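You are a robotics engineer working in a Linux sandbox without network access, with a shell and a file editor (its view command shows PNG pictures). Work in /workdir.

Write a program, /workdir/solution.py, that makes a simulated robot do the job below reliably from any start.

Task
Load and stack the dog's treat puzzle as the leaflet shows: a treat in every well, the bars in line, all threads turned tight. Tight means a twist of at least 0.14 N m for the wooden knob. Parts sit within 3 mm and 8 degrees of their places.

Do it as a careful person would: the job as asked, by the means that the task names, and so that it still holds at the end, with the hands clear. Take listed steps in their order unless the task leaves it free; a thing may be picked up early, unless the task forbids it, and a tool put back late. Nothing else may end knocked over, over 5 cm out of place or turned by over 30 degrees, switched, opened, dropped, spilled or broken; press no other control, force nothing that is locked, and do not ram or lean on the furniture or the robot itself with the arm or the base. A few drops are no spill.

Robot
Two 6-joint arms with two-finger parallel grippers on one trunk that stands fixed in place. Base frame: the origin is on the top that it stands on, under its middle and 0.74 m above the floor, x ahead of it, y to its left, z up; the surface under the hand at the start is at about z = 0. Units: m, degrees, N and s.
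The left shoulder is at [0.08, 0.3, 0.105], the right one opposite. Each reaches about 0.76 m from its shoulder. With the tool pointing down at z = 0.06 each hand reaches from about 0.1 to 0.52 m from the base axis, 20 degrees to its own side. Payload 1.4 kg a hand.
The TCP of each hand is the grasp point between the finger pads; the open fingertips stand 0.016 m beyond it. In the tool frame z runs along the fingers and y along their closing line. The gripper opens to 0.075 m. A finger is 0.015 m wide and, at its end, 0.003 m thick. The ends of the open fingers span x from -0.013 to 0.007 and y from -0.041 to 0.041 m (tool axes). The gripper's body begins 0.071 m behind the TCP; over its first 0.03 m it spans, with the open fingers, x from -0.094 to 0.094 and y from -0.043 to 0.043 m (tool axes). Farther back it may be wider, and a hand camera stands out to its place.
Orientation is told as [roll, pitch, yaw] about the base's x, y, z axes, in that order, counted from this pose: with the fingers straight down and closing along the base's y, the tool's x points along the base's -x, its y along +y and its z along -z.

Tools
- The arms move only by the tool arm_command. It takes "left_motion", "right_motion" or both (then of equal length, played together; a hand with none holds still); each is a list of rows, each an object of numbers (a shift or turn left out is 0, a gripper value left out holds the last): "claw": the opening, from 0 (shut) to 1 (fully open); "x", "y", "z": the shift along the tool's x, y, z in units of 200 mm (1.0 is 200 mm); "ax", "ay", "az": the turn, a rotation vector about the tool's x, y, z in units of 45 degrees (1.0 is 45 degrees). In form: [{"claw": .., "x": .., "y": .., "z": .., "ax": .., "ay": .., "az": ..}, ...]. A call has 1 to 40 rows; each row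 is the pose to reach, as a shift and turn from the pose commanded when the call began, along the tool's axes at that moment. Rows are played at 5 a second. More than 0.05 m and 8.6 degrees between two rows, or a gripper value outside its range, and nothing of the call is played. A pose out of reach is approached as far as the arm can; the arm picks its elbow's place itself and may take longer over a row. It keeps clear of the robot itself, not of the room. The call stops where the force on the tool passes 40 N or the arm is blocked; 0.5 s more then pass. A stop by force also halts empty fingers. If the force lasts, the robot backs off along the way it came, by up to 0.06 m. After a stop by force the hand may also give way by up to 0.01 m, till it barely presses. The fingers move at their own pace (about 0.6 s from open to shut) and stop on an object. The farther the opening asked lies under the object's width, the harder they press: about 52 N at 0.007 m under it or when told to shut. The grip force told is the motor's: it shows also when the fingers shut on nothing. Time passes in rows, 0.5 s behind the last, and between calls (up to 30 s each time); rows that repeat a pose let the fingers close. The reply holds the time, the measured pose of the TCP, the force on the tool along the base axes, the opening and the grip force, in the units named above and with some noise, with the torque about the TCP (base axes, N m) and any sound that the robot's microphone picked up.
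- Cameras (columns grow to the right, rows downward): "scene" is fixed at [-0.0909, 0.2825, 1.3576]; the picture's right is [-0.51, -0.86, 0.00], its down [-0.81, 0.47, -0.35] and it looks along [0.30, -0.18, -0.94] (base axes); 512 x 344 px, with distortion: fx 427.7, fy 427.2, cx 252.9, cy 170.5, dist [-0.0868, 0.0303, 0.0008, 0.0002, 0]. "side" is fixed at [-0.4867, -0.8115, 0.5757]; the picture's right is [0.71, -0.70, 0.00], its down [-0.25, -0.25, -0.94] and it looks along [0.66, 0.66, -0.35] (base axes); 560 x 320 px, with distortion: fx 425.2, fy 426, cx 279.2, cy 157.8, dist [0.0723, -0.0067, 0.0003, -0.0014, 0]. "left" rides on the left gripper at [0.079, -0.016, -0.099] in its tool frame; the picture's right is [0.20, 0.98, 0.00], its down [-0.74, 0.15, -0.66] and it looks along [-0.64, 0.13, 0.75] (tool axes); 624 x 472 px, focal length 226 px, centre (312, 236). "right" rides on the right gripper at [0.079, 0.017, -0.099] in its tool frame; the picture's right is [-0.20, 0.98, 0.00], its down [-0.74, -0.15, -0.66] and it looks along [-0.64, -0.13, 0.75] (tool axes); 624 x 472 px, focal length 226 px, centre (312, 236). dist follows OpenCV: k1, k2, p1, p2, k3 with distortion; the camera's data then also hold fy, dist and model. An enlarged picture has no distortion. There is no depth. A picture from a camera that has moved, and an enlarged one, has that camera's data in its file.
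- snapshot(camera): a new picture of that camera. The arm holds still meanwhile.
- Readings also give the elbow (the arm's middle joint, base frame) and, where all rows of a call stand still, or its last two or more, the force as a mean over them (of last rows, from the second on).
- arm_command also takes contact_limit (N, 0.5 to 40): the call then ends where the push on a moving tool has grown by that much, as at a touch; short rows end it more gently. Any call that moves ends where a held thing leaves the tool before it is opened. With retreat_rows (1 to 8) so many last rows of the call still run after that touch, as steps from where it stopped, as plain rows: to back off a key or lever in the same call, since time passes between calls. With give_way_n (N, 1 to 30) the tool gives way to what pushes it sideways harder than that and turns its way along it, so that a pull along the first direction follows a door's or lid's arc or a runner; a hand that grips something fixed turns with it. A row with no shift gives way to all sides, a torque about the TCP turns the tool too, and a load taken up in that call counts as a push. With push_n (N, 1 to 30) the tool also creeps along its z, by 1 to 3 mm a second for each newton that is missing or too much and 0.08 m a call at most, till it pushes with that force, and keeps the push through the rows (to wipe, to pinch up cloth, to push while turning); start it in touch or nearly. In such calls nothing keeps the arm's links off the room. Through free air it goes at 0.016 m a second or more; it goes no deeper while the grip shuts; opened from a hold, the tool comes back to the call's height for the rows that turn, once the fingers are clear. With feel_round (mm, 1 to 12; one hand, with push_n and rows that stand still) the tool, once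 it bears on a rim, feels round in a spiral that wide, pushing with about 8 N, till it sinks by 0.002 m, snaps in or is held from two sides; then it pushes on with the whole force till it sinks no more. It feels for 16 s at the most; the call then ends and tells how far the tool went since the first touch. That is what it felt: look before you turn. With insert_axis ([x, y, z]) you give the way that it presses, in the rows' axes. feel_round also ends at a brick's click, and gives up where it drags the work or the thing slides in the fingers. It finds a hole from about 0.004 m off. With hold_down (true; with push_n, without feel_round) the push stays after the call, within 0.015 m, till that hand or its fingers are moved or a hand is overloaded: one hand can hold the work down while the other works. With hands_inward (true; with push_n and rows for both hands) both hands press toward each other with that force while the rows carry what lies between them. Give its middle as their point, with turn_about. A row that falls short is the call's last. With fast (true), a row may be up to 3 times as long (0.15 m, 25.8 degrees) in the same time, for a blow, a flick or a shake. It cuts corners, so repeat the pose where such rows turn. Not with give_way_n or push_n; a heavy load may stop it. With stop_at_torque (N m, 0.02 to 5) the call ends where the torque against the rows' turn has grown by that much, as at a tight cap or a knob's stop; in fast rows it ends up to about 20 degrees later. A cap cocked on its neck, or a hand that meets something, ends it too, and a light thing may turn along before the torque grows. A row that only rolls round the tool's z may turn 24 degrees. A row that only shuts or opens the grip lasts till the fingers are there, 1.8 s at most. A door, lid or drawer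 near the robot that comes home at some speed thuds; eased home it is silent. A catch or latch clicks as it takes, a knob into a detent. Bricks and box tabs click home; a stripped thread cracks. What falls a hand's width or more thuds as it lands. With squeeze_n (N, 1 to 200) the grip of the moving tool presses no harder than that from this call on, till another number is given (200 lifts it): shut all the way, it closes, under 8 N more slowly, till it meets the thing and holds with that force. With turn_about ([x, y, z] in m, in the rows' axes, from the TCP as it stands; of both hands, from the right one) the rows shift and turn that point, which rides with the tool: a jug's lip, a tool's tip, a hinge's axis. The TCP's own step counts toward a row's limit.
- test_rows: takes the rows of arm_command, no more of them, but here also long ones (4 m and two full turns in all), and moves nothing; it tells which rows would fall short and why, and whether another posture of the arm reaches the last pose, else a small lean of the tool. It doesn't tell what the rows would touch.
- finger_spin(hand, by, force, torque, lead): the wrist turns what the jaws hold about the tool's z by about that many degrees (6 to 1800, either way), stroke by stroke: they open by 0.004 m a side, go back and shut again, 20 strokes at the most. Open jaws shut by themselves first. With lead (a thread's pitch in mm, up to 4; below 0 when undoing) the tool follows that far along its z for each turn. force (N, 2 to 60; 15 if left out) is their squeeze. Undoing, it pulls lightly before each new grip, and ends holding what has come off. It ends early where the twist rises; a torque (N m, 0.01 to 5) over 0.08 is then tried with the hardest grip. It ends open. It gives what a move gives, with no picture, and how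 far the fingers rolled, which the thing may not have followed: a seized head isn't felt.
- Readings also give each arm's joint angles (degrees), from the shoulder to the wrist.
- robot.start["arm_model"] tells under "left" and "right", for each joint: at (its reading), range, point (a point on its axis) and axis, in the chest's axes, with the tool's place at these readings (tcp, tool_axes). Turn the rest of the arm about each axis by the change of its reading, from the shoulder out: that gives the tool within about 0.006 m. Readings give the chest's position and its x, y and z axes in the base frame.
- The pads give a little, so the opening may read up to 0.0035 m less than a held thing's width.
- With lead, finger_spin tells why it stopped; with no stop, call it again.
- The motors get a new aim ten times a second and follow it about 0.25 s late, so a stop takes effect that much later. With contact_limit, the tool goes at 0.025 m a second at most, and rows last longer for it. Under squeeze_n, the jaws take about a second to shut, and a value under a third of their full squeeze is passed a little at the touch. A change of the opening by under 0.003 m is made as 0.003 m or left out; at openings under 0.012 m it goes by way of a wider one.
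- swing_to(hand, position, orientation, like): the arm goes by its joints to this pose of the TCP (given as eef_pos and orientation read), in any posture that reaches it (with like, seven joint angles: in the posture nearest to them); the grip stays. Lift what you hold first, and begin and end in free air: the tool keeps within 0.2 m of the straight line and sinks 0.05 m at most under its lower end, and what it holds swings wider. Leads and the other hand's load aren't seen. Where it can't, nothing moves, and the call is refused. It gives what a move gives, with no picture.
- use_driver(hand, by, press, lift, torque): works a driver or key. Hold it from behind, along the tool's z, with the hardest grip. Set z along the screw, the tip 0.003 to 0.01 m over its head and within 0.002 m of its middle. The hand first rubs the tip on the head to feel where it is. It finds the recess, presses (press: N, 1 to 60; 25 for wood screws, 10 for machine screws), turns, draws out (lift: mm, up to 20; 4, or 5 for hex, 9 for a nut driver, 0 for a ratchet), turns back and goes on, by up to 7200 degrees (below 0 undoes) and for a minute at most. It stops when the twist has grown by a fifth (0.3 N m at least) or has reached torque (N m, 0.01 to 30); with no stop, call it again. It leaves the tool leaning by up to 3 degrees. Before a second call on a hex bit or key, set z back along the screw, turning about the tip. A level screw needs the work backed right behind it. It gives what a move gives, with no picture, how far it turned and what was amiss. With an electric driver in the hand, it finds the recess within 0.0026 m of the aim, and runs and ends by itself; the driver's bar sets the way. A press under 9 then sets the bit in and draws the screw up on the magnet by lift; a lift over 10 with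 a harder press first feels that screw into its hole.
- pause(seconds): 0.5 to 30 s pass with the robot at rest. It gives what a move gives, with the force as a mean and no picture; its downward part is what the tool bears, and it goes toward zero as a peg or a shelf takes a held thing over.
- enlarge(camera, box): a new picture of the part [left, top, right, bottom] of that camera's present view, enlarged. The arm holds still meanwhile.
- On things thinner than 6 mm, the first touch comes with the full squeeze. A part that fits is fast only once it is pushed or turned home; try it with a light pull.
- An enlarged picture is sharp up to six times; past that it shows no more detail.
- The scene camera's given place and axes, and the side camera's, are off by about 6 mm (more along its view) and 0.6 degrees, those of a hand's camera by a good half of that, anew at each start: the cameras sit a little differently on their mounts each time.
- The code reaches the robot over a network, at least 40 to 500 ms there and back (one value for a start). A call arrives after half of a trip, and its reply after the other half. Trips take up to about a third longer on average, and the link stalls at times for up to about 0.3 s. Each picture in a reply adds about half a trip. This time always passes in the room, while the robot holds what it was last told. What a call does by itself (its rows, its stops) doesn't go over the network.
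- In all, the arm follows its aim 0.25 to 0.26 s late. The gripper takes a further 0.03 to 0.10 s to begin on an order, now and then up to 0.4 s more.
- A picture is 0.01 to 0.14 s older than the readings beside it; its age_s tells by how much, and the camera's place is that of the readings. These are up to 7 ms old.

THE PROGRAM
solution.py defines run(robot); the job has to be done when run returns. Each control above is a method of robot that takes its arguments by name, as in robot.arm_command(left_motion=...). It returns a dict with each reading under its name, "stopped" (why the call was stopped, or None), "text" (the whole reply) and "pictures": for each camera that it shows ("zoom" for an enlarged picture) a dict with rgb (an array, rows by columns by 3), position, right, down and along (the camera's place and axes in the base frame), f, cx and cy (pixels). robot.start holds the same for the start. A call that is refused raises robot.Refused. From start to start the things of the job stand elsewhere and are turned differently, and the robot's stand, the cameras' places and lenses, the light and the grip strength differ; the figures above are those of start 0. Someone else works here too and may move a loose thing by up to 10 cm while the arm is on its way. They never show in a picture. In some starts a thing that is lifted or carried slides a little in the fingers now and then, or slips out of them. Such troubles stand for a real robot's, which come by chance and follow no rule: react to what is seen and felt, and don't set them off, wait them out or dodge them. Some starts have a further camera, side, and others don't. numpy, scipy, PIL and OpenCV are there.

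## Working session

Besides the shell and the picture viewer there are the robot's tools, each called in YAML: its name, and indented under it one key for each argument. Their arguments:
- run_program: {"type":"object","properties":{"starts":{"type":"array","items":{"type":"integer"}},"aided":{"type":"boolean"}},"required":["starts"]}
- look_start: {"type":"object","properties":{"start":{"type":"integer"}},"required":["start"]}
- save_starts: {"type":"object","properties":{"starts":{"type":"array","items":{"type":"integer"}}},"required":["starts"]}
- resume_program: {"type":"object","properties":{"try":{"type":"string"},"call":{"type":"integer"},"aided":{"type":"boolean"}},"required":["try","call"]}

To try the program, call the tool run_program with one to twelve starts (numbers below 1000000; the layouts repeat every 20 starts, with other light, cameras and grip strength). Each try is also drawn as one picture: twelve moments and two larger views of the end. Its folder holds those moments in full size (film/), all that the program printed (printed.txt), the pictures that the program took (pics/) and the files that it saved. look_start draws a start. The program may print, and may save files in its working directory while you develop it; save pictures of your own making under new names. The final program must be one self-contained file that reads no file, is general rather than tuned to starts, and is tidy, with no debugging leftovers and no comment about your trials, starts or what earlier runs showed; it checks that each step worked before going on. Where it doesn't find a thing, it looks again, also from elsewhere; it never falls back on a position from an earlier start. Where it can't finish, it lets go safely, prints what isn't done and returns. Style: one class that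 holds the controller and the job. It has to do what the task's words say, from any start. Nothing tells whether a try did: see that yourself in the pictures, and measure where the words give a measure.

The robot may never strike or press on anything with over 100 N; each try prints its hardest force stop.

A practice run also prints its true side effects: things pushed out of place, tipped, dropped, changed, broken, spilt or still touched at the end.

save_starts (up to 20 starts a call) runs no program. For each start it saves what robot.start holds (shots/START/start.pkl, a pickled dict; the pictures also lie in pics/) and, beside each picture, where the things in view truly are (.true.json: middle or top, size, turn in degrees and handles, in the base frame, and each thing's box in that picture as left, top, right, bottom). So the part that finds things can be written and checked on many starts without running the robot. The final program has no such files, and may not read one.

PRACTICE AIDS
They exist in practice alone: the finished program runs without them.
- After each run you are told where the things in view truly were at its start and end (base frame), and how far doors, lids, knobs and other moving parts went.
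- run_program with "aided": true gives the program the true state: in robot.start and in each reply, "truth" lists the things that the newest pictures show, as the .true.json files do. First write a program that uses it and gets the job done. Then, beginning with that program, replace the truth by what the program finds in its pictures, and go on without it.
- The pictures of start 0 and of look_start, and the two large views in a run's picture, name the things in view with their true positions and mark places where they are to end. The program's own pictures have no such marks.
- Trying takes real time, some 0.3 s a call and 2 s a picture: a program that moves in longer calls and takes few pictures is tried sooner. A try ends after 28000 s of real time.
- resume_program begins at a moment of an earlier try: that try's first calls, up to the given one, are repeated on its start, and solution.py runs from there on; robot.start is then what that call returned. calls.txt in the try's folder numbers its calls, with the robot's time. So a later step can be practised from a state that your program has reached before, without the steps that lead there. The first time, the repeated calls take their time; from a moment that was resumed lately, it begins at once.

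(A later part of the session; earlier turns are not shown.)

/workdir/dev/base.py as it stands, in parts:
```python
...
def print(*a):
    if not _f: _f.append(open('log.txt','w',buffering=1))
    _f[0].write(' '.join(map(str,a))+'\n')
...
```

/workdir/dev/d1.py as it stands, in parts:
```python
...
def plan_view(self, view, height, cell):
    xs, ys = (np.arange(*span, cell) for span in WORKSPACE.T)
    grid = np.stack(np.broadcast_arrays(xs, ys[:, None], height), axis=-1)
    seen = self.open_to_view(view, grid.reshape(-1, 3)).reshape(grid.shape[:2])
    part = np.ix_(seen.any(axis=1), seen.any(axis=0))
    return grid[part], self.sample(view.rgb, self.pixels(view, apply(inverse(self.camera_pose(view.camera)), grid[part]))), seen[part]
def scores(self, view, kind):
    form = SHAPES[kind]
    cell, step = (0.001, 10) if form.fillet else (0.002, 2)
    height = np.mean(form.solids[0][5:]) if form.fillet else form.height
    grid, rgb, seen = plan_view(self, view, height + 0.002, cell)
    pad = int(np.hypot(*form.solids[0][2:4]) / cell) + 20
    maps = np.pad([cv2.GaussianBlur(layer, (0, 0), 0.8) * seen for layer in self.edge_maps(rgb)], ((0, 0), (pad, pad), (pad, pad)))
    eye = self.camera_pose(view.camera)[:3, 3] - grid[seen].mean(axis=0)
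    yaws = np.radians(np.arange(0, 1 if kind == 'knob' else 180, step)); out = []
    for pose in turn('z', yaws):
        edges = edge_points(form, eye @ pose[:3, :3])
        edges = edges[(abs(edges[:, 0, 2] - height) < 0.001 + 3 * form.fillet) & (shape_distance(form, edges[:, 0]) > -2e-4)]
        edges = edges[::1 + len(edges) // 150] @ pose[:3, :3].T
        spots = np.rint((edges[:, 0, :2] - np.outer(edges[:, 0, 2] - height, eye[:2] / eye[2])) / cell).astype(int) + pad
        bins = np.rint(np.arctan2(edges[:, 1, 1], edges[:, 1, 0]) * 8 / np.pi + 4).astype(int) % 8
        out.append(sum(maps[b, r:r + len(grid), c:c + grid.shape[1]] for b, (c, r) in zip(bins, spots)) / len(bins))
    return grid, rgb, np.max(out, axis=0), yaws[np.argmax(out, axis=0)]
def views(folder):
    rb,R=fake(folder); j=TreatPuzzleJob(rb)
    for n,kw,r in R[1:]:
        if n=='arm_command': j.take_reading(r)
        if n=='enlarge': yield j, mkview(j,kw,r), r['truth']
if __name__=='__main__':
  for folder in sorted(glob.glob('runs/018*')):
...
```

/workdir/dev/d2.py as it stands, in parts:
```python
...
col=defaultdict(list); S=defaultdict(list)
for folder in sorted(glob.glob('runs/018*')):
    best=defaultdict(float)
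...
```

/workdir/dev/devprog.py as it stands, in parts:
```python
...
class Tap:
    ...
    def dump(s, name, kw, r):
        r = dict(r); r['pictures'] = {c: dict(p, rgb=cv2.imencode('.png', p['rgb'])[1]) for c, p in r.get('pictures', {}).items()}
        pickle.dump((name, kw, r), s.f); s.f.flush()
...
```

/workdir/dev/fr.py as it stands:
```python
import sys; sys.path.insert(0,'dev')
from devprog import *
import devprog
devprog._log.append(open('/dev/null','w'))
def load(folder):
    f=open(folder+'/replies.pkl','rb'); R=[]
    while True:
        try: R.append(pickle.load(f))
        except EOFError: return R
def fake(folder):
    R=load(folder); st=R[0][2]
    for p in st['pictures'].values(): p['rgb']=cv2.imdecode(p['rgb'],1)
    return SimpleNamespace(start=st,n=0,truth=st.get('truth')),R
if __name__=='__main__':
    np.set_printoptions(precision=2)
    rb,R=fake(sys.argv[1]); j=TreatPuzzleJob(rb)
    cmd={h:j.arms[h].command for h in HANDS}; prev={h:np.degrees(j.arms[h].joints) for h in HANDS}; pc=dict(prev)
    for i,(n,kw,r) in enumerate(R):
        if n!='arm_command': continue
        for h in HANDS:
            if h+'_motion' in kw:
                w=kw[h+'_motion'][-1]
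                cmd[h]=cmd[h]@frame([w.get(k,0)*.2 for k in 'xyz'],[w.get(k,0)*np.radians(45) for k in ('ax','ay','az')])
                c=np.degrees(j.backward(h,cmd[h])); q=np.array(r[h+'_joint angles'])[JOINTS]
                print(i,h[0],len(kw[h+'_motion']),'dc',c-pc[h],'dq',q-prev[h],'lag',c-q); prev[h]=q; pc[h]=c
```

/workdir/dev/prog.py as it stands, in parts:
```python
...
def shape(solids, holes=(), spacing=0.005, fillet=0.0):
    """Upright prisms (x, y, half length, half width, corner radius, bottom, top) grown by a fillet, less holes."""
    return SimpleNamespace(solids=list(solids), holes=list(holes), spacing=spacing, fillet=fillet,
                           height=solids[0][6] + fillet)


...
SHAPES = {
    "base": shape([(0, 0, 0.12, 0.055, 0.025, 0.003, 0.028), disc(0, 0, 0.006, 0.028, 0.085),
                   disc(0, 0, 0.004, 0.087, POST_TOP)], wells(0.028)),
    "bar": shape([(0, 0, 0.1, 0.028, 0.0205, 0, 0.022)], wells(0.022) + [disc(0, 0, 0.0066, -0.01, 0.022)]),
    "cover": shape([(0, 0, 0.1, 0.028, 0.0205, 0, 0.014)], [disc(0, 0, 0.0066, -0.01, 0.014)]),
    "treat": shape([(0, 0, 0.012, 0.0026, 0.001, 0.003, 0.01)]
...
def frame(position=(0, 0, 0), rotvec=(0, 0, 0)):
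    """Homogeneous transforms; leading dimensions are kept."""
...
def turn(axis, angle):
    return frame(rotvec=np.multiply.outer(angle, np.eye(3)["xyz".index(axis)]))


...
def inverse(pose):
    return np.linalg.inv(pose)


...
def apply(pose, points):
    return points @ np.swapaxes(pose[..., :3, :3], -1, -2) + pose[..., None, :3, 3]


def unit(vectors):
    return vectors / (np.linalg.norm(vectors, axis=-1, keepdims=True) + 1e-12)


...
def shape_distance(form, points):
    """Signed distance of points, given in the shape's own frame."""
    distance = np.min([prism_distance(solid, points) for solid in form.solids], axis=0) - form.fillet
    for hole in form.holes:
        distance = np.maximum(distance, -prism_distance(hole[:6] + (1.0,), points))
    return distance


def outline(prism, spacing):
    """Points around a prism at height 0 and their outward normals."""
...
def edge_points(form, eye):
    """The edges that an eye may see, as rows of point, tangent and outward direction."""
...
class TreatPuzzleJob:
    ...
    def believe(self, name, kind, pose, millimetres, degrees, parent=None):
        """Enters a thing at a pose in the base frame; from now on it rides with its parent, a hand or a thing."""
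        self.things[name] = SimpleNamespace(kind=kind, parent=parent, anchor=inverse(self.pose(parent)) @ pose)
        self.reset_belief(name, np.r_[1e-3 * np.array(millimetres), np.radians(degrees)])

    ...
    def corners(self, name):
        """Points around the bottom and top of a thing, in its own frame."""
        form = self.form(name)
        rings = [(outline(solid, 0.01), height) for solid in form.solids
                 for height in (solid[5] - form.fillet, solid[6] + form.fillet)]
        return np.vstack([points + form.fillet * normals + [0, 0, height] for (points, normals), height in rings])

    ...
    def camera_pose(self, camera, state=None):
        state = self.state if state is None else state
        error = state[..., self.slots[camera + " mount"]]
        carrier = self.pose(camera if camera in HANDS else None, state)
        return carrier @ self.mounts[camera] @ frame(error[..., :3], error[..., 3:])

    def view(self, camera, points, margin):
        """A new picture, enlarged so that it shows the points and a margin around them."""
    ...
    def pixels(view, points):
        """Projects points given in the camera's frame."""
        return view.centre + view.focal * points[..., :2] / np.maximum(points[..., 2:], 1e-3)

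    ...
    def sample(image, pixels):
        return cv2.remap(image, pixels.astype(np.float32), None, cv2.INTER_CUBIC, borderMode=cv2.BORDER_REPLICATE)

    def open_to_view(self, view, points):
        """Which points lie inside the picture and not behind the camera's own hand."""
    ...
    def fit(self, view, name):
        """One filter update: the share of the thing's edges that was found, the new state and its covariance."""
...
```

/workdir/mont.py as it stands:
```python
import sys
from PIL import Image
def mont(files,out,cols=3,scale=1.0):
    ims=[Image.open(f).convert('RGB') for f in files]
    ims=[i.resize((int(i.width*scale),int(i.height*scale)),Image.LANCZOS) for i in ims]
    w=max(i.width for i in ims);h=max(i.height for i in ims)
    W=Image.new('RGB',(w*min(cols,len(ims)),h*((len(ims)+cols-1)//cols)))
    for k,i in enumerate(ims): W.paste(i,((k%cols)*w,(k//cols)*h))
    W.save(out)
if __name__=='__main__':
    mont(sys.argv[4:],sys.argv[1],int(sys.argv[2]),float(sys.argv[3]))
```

```bash
cd /workdir && export OMP_NUM_THREADS=1 OPENBLAS_NUM_THREADS=1; sed -i 's/if form.fillet else/if form.fillet>.001 else/' dev/d1.py; time python3 dev/d2.py
```

```text
('hand', 'FALSE knob', 'beige dog') 28 [0.4  0.43 0.46]
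('hand', 'FALSE knob', 'blue trea') 23 [0.6  0.6  0.66]
('hand', 'FALSE knob', 'brown dog') 31 [0.37 0.38 0.42]
('hand', 'FALSE knob', 'green dog') 44 [0.4  0.42 0.43]
('hand', 'FALSE knob', 'leaflet') 7 [0.36 0.38 0.38]
('hand', 'FALSE knob', 'perch tra') 3 [0.3  0.33 0.34]
('hand', 'FALSE knob', 'red cover') 18 [0.34 0.34 0.37]
('hand', 'FALSE knob', 'treat puz') 16 [0.53 0.58 0.58]
('hand', 'FALSE knob', 'wooden kn') 13 [0.29 0.32 0.34]
('hand', 'FALSE knob', 'yellow tr') 26 [0.57 0.58 0.6 ]
('hand', 'FALSE treat', 'beige dog') 24 [0.44 0.44 0.44]
('hand', 'FALSE treat', 'blue trea') 19 [0.45 0.46 0.47]
('hand', 'FALSE treat', 'brown dog') 13 [0.43 0.46 0.48]
('hand', 'FALSE treat', 'dog treat') 2 [0.39 0.39]
('hand', 'FALSE treat', 'green dog') 36 [0.44 0.44 0.46]
('hand', 'FALSE treat', 'leaflet') 1 [0.41]
('hand', 'FALSE treat', 'perch tra') 3 [0.4  0.41 0.42]
('hand', 'FALSE treat', 'red cover') 27 [0.44 0.46 0.47]
('hand', 'FALSE treat', 'treat puz') 10 [0.43 0.48 0.5 ]
('hand', 'FALSE treat', 'wooden kn') 9 [0.37 0.39 0.44]
('hand', 'FALSE treat', 'yellow tr') 25 [0.44 0.44 0.47]
('hand', 'beige dog treat', 0.0) 3 [0.33 0.42 0.43]
('hand', 'beige dog treat', 0.004) 6 [0.34 0.37 0.4  0.4 ]
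('hand', 'brown dog treat', 0.0) 2 [0.34 0.43]
('hand', 'brown dog treat', 0.004) 11 [0.38 0.4  0.42 0.42]
('hand', 'green dog treat', 0.0) 3 [0.4  0.43 0.45]
('hand', 'green dog treat', 0.004) 8 [0.4  0.41 0.41 0.44]
('hand', 'wooden knob', 0.004) 6 [0.36 0.37 0.4  0.43]
('scene', 'FALSE knob', 'beige dog') 101 [0.37 0.37 0.4 ]
('scene', 'FALSE knob', 'blue trea') 103 [0.59 0.59 0.6 ]
('scene', 'FALSE knob', 'brown dog') 81 [0.4  0.41 0.41]
('scene', 'FALSE knob', 'dog treat') 4 [0.32 0.32 0.35]
('scene', 'FALSE knob', 'green dog') 99 [0.46 0.47 0.48]
('scene', 'FALSE knob', 'perch tra') 13 [0.32 0.34 0.37]
('scene', 'FALSE knob', 'red cover') 100 [0.38 0.4  0.41]
('scene', 'FALSE knob', 'treat puz') 88 [0.55 0.58 0.58]
('scene', 'FALSE knob', 'wooden kn') 23 [0.36 0.36 0.37]
('scene', 'FALSE knob', 'yellow tr') 87 [0.56 0.57 0.58]
('scene', 'FALSE treat', 'beige dog') 77 [0.44 0.47 0.49]
('scene', 'FALSE treat', 'blue trea') 110 [0.51 0.52 0.54]
('scene', 'FALSE treat', 'brown dog') 33 [0.42 0.42 0.42]
('scene', 'FALSE treat', 'green dog') 100 [0.43 0.43 0.47]
('scene', 'FALSE treat', 'perch tra') 12 [0.42 0.43 0.43]
('scene', 'FALSE treat', 'red cover') 111 [0.53 0.53 0.54]
('scene', 'FALSE treat', 'treat puz') 50 [0.42 0.42 0.42]
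('scene', 'FALSE treat', 'wooden kn') 17 [0.39 0.39 0.47]
('scene', 'FALSE treat', 'yellow tr') 84 [0.49 0.5  0.51]
('scene', 'beige dog treat', 0.0) 4 [0.39 0.4  0.46 0.54]
('scene', 'beige dog treat', 0.004) 9 [0.34 0.35 0.35 0.36]
('scene', 'blue treat bar', 0.004) 8 [0.59 0.71 0.74 0.74]
('scene', 'brown dog treat', 0.0) 3 [0.38 0.4  0.43]
('scene', 'brown dog treat', 0.004) 13 [0.41 0.42 0.42 0.43]
('scene', 'dog treat tray', 0.0) 3 [0.67 0.68 0.68]
('scene', 'green dog treat', 0.0) 4 [0.39 0.41 0.42 0.45]
('scene', 'green dog treat', 0.004) 11 [0.38 0.4  0.4  0.41]
('scene', 'red cover bar', 0.004) 6 [0.68 0.73 0.74 0.75]
('scene', 'treat puzzle base', 0.0) 8 [0.58 0.6  0.61 0.63]
('scene', 'wooden knob', 0.004) 8 [0.43 0.43 0.44 0.45]
('scene', 'yellow treat bar', 0.004) 8 [0.75 0.75 0.75 0.75]
scene beige dog treat 13 [0.19 0.23 0.41] [0.29 0.55 1.27] [0.32 0.61 1.57]
scene blue treat bar 8 [-0.54 -0.54  0.91] [-0.39 -0.44  1.15] [-0.29 -0.4   1.41]
scene brown dog treat 16 [-0.04  0.04  0.56] [0.52 0.41 0.71] [0.56 0.48 1.31]
scene dog treat tray 3 [0.07 0.1  1.02] [0.08 0.11 1.27] [0.1  0.14 1.56]
scene green dog treat 15 [-0.28  0.2   0.14] [-0.2   0.8   0.87] [0.27 1.03 0.96]
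scene red cover bar 6 [0.77 0.09 1.  ] [1.1  0.17 1.34] [1.15 0.3  1.58]
scene treat puzzle base 8 [0.25 0.44 0.86] [0.36 0.53 1.09] [0.41 0.57 1.31]
scene wooden knob 8 [0.26 0.48 0.88] [0.35 0.54 1.12] [0.41 0.59 1.29]
scene yellow treat bar 8 [0.17 1.27 1.22] [0.25 1.54 1.75] [0.29 1.65 2.07]
hand beige dog treat 9 [0.21 0.34 0.45] [0.28 0.56 1.15] [0.36 0.66 1.38]
hand brown dog treat 13 [0.46 0.31 0.47] [0.53 0.39 0.67] [0.6 0.5 0.8]
hand green dog treat 11 [-0.31  0.76  0.29] [-0.21  0.8   0.85] [-0.11  0.92  0.96]
hand wooden knob 6 [0.3  0.5  0.69] [0.37 0.55 1.2 ] [0.44 0.64 1.25]
real	0m58.175s
user	0m55.959s
sys	0m2.509s
```

```bash
cd /workdir && export OMP_NUM_THREADS=1 OPENBLAS_NUM_THREADS=1; cat > dev/d3.py <<'E'
from d1 import *
def scores(self, view, kind, W=0.5, eps=0.04):
    form = SHAPES[kind]; small = form.fillet > .001
    cell, step = (0.0008, 10) if small else (0.002, 2)
    height = np.mean(form.solids[0][5:]) if small else form.height
    grid, rgb, seen = plan_view(self, view, height + 0.002, cell)
    logs = np.log(np.maximum(rgb, 0) + 15)
    slopes = (cv2.Sobel(logs, cv2.CV_32F, 1, 0) + 1j * cv2.Sobel(logs, cv2.CV_32F, 0, 1)) / 8
    energy = np.sum(np.abs(slopes) ** 2, axis=2); ways = np.sum(slopes ** 2, axis=2)
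    field = (np.dstack([ways.real, ways.imag, energy]) * (seen / (energy + eps ** 2))[..., None]).astype(np.float32)
    pad = int(np.hypot(*form.solids[0][2:4]) / cell) + 16
    field = np.pad(field, ((pad, pad), (pad, pad), (0, 0)))
    eye = self.camera_pose(view.camera)[:3, 3] - grid[seen].mean(axis=0)
    yaws = np.radians(np.arange(0, 1 if kind == 'knob' else 180, step)); out = []
    for pose in turn('z', yaws):
        e = eye @ pose[:3, :3]
        edges = edge_points(form, e)
        edges = edges[(abs(edges[:, 0, 2] - height) < 0.001 + 3 * form.fillet)]
        if small: edges = edges[shape_distance(form, edges[:, :1] + np.linspace(-.012, .012, 13)[:, None] * unit(e)).min(axis=1) > -2e-4]
        edges = edges @ pose[:3, :3].T
        c, r = (np.rint((edges[:, 0, :2] - np.outer(edges[:, 0, 2] - height, eye[:2] / eye[2])) / cell).astype(int) + pad).T
        w = -(edges[:, 1, 0] + 1j * edges[:, 1, 1]) ** 2
        kernel = np.zeros((2 * pad + 1, 2 * pad + 1, 3), np.float32)
        np.add.at(kernel, (r, c), np.c_[w.real, w.imag, 0 * w.real] / len(w))
        if small:
            P = np.dstack([*np.meshgrid(*[np.arange(-pad, pad + 1) * cell] * 2), np.full(kernel.shape[:2], height)]) + (form.height - height) * eye / eye[2]
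            top = shape_distance(form, P @ pose[:3, :3]) < 1e-5
            kernel[top, 2] = -W / top.sum()
        out.append(cv2.matchTemplate(field, kernel, cv2.TM_CCORR))
    return grid, rgb, np.max(out, axis=0), yaws[np.argmax(out, axis=0)], kernel
if __name__=='__main__':
    ims=[]
    for folder,k in (('runs/018_start6',6),('runs/018_start19',6),('runs/018_start10',3),('runs/018_start0',2)):
        j,v,T=list(views(folder))[k]
        grid,rgb,sc,yaw,K=scores(j,v,'treat'); im=np.clip(rgb[...,::-1]*1.3,0,255).astype(np.uint8).copy()
        for _ in range(8):
            i=np.unravel_index(sc.argmax(),sc.shape); p=grid[i]
            cv2.putText(im,'%.2f'%sc[i],(i[1]+12,i[0]-12),0,.5,(255,0,255),1); cv2.line(im,i[::-1],(int(i[1]+20*np.cos(yaw[i])),int(i[0]+20*np.sin(yaw[i]))),(255,0,0))
            sc[np.linalg.norm(grid-p,axis=-1)<.025]=-1
        cv2.imwrite('view/t%d.png'%len(ims),im); ims.append(1)
E
time python3 dev/d3.py; python3 mont.py view/m.png 2 0.8 view/t[0-3].png
```

```text
real	0m3.944s
user	0m3.767s
sys	0m0.143s
```

View /workdir/view/m.png

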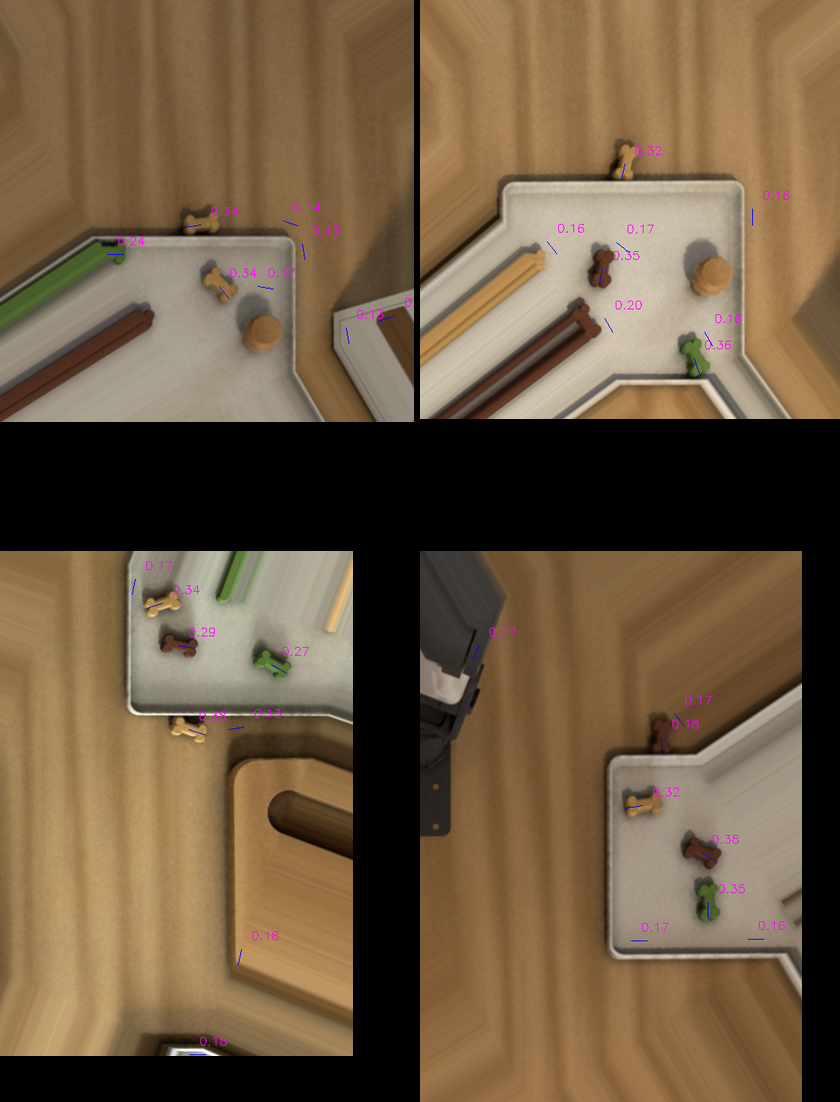

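```bash
cd /workdir && export OMP_NUM_THREADS=1 OPENBLAS_NUM_THREADS=1; cat > dev/d4.py <<'E'
from d3 import *
def region(self, view, kind, pose):
    form = SHAPES[kind]; rel = inverse(self.camera_pose(view.camera)) @ pose
    eye = inverse(rel)[:3, 3]
    top = np.vstack([outline(s, form.spacing)[0] for s in form.solids]) * [.9,.9,0] + [0, 0, form.height]
    edges = edge_points(form, eye); ring = edges[:, 0] + .002 * edges[:, 2]
    ring = ring[shape_distance(form, ring[:, None] + np.linspace(-.03, .03, 31)[:, None] * unit(eye)).min(axis=1) > .001]
    a, b = (np.log(np.maximum(self.sample(view.rgb, self.pixels(view, apply(rel, p))[None])[0], 0) + 5) for p in (top, ring))
    c = np.median(a, axis=0)
    return [np.mean(np.exp(-np.sum((x - c) ** 2, axis=1) / s ** 2)) for x, s in ((a, .3), (b, .2))], c
rows=[]
for folder in sorted(glob.glob('runs/018*'))[int(sys.argv[1])::2]:
    for k,(j,v,T) in enumerate(views(folder)):
        if not k: continue
        cands=[]
        for kind in ('treat','knob'):
            grid,rgb,sc,yaw,_=scores(j,v,kind,W=.3)
            for _ in range(8 if kind=='treat' else 3):
                i=np.unravel_index(sc.argmax(),sc.shape); p=grid[i]; pose=frame([p[0],p[1],.002],[0,0,yaw[i]])
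                (a,b),c=region(j,v,kind,pose)
                j.believe('x',kind,pose,[1.5,1.5,.1],[.1,.1,6]); cov=j.covariance.copy(); m=np.zeros(len(cov)); m[j.slots['x']]=1; j.covariance=cov*np.outer(m,m)
                q=j.fit(v,'x')[0]; whole=j.open_to_view(v,apply(pose,j.corners('x'))).all(); j.covariance=cov; del j.things['x']
                cands.append(dict(f=folder[9:],k=k,cam=v.camera,kind=kind,p=p[:2],yaw=np.degrees(yaw[i]),e=sc[i],a=a,b=b,q=q,c=c,whole=whole,T=T))
                sc[np.linalg.norm(grid-p,axis=-1)<.025]=-1
        rows+=cands
pickle.dump(rows,open('dev/cands%s.pkl'%sys.argv[1],'wb'))
E
(python3 dev/d4.py 0 & python3 dev/d4.py 1; wait); cat > dev/d5.py <<'E'
import pickle, numpy as np
np.set_printoptions(precision=2,suppress=True,linewidth=200)
R=sum((pickle.load(open('dev/cands%d.pkl'%i,'rb')) for i in (0,1)),[])
from itertools import groupby
for key,g in groupby(R,lambda r:(r['f'],r['k'] if r['cam']!='scene' else 0)):
    g=list(g); T=[t for r in g[::11] for t in r['T'] if t['name'].endswith(('dog treat','knob'))]
    if not T:
        for r in g: r['t']=None
        continue
    C=np.array([t['centre'][:2] for t in T]); P=np.array([r['p'] for r in g]); same=np.array([[t['name'].endswith(r['kind']) for t in T] for r in g])
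    D=P[:,None]-C; ok=same&(np.linalg.norm(D,axis=2)<.045); w=np.array([r['e']**2 for r in g])
    off=max(D[ok],key=lambda o:(w*((np.linalg.norm(D-o,axis=2)<.006)&same).any(1)).sum()) if ok.any() else 0
    for r,d,s in zip(g,np.linalg.norm(D-off,axis=2),same):
        d=d+~s; r['t']=T[d.argmin()] if d.min()<.012 else None
R=[r for r in R if r['whole']]
for r in R: r['s']=r['e']+.4*(r['a']-r['b'])
sh=lambda r:print('   ',r['f'],r['k'],r['p'],r['t'] and (r['t']['name'][:5],r['t']['foot_top_z'][0]),np.array([r[k] for k in 'seabq']),-np.diff(r['c']))
for kind in ('treat','knob'):
  for sc in (1,0):
    X=[r for r in R if r['kind']==kind and (r['cam']=='scene')==sc]
    print(kind,sc,'true',sum(bool(r['t']) for r in X),np.median([[r[k] for k in 'seabq'] for r in X if r['t']],0)); [sh(r) for r in sorted([r for r in X if r['t']],key=lambda r:r['s'])[:5 if kind=='treat' else 2]]
    print(' false q',np.percentile([r['q'] for r in X if not r['t']],[50,90,99])); [sh(r) for r in sorted([r for r in X if not r['t']],key=lambda r:-r['s'])[:5]]
E
python3 dev/d5.py
```

```text
treat 1 true 128 [0.81 0.43 0.95 0.   0.76]
    start0 6 [ 0.32 -0.3 ] ('brown', 0.0) [0.5  0.22 0.75 0.04 0.44] [0.51 0.37]
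    start10 7 [ 0.39 -0.3 ] ('brown', 0.0) [0.51 0.18 0.95 0.12 0.54] [0.43 0.35]
    start10 6 [ 0.39 -0.3 ] ('brown', 0.0) [0.56 0.22 0.93 0.09 0.67] [0.43 0.34]
    start0 7 [ 0.32 -0.3 ] ('brown', 0.0) [0.57 0.27 0.89 0.13 0.5 ] [0.51 0.37]
    start0 1 [ 0.32 -0.3 ] ('brown', 0.0) [0.59 0.23 0.96 0.07 0.54] [0.5  0.35]
 false q [0.41 0.54 0.69]
    start10 4 [0.21 0.27] None [0.67 0.33 0.93 0.09 0.42] [0.   0.06]
    start19 9 [0.27 0.18] None [0.62 0.31 0.94 0.18 0.47] [0.09 0.11]
    start9 5 [0.15 0.45] None [0.61 0.31 0.87 0.12 0.3 ] [0.1  0.09]
    start10 5 [0.21 0.27] None [0.61 0.29 0.94 0.14 0.45] [-0.    0.06]
    start6 5 [0.25 0.24] None [0.6  0.3  0.92 0.17 0.53] [0.07 0.11]
treat 0 true 52 [0.68 0.38 0.85 0.02 0.81]
    start6 11 [ 0.35 -0.23] ('brown', 0.004) [0.5  0.23 0.7  0.02 0.64] [0.47 0.31]
    start0 12 [ 0.3  -0.31] ('brown', 0.0) [0.51 0.34 0.57 0.14 0.76] [0.48 0.34]
    start1 11 [ 0.41 -0.21] ('beige', 0.004) [0.51 0.24 0.7  0.01 0.74] [0.19 0.45]
    start19 11 [ 0.45 -0.2 ] ('green', 0.004) [0.52 0.26 0.69 0.05 0.89] [-0.19  0.7 ]
    start9 12 [ 0.27 -0.29] ('green', 0.0) [0.53 0.36 0.55 0.13 0.75] [-0.11  0.82]
 false q [0.38 0.5  0.57]
    start19 13 [0.27 0.35] None [0.6  0.32 0.81 0.11 0.36] [0.09 0.11]
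    start0 13 [0.25 0.41] None [0.59 0.31 0.84 0.14 0.39] [0.08 0.1 ]
    start6 13 [0.25 0.41] None [0.59 0.34 0.93 0.3  0.45] [0.03 0.1 ]
    start0 13 [0.25 0.38] None [0.57 0.31 0.76 0.1  0.38] [0.08 0.1 ]
    start1 13 [0.25 0.37] None [0.56 0.29 0.89 0.21 0.45] [0.07 0.11]
knob 1 true 16 [0.83 0.53 0.74 0.   0.89]
    start6 6 [ 0.44 -0.22] ('woode', 0.004) [0.78 0.48 0.73 0.   0.9 ] [0.31 0.46]
    start12 6 [ 0.47 -0.28] ('woode', 0.004) [0.78 0.5  0.7  0.   0.89] [0.32 0.5 ]
 false q [0.43 0.59 0.65]
    start1 9 [0.39 0.34] None [0.95 0.65 0.77 0.01 0.54] [-0.27 -0.42]
    start1 3 [ 0.24 -0.04] None [0.94 0.63 0.8  0.03 0.51] [0.33 0.51]
    start1 5 [0.39 0.2 ] None [0.93 0.59 0.83 0.   0.43] [-0.33 -0.46]
    start1 4 [0.39 0.21] None [0.91 0.61 0.76 0.   0.5 ] [-0.31 -0.45]
    start1 9 [0.39 0.2 ] None [0.91 0.61 0.76 0.01 0.37] [-0.32 -0.47]
knob 0 true 6 [0.58 0.32 0.7  0.01 0.79]
    start6 11 [ 0.47 -0.21] ('woode', 0.004) [0.48 0.25 0.58 0.   0.32] [0.29 0.45]
    start0 12 [ 0.45 -0.18] ('woode', 0.004) [0.55 0.28 0.7  0.01 0.82] [0.32 0.5 ]
 false q [0.37 0.49 0.54]
    start1 13 [0.46 0.36] None [0.67 0.52 0.38 0.   0.4 ] [0.32 2.02]
    start19 13 [0.39 0.35] None [0.67 0.41 0.68 0.02 0.44] [-0.31 -0.41]
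    start9 13 [0.29 0.31] None [0.63 0.5  0.48 0.16 0.5 ] [-0.24 -0.4 ]
    start28 13 [0.29 0.27] None [0.61 0.53 0.27 0.08 0.54] [-0.32 -0.44]
    start1 13 [0.38 0.36] None [0.59 0.5  0.26 0.03 0.51] [-0.75 -0.75]
```

```bash
cd /workdir && export OMP_NUM_THREADS=1 OPENBLAS_NUM_THREADS=1; python3 - <<'E'
s=open('dev/d5.py').read()
s=s[:s.index("for kind in ('treat','knob'):")]+'''
COL={'beige':(.3,.54),'brown':(.5,.37),'green':(-.19,.75)}
for kind,cs in (('treat',COL),('knob',{'beige':(.32,.52)})):
  for n,c in cs.items():
    X=[r for r in R if r['kind']==kind]
    tr=[r for r in X if r['t'] and r['t']['name'].startswith((n,'wood'))]
    print(kind,n,'true col',np.median([-np.diff(r['c']) for r in tr],0),np.sort([np.linalg.norm(-np.diff(r['c'])-c) for r in tr])[-3:],'min s',np.sort([r['s'] for r in tr])[:6],'min q',np.sort([r['q'] for r in tr])[:6],'s+q',np.sort([r['q']+r['s'] for r in tr])[:6])
    [sh(r) for r in sorted([r for r in X if not r['t'] and np.linalg.norm(-np.diff(r['c'])-c)<.2],key=lambda r:-r['s']-r['q'])[:4]]
'''
exec(s)
E
```

```text
treat beige true col [0.27 0.52] [0.14 0.14 0.15] min s [0.51 0.58 0.59 0.62 0.62 0.65] min q [0.43 0.47 0.51 0.55 0.56 0.59] s+q [1.12 1.14 1.14 1.17 1.25 1.28]
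    start10 3 [ 0.32 -0.07] None [0.5  0.2  0.94 0.18 0.61] [0.2  0.42]
    start0 1 [ 0.11 -0.47] None [0.49 0.25 0.94 0.33 0.53] [0.28 0.44]
    start28 6 [ 0.35 -0.36] None [0.47 0.2  0.95 0.29 0.55] [0.29 0.45]
    start19 9 [0.53 0.18] None [0.53 0.3  0.79 0.22 0.48] [0.27 0.42]
treat brown true col [0.48 0.35] [0.13 0.13 0.14] min s [0.5  0.5  0.51 0.51 0.56 0.57] min q [0.4  0.44 0.5  0.51 0.54 0.54] s+q [0.94 1.02 1.05 1.07 1.07 1.13]
    start10 11 [ 0.32 -0.55] None [0.45 0.2  0.82 0.2  0.52] [0.39 0.51]
    start9 11 [ 0.29 -0.54] None [0.5  0.24 0.97 0.32 0.43] [0.53 0.4 ]
    start10 11 [ 0.29 -0.54] None [0.5  0.25 0.93 0.31 0.43] [0.53 0.43]
    start10 1 [ 0.37 -0.55] None [0.33 0.17 0.89 0.49 0.54] [0.41 0.4 ]
treat green true col [-0.2   0.73] [0.14 0.14 0.14] min s [0.52 0.53 0.59 0.6  0.63 0.63] min q [0.48 0.51 0.52 0.52 0.55 0.55] s+q [1.07 1.19 1.21 1.23 1.25 1.26]
knob beige true col [0.32 0.49] [0.08 0.11 0.12] min s [0.48 0.55 0.58 0.59 0.78 0.78] min q [0.32 0.76 0.78 0.8  0.8  0.82] s+q [0.8  1.35 1.35 1.38 1.63 1.66]
    start1 3 [ 0.24 -0.04] None [0.94 0.63 0.8  0.03 0.51] [0.33 0.51]
    start1 8 [ 0.24 -0.04] None [0.91 0.61 0.8  0.03 0.53] [0.32 0.52]
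    start28 8 [0.3  0.07] None [0.71 0.52 0.5  0.02 0.7 ] [0.39 0.52]
    start19 2 [ 0.26 -0.04] None [0.82 0.49 0.83 0.02 0.57] [0.38 0.55]
```

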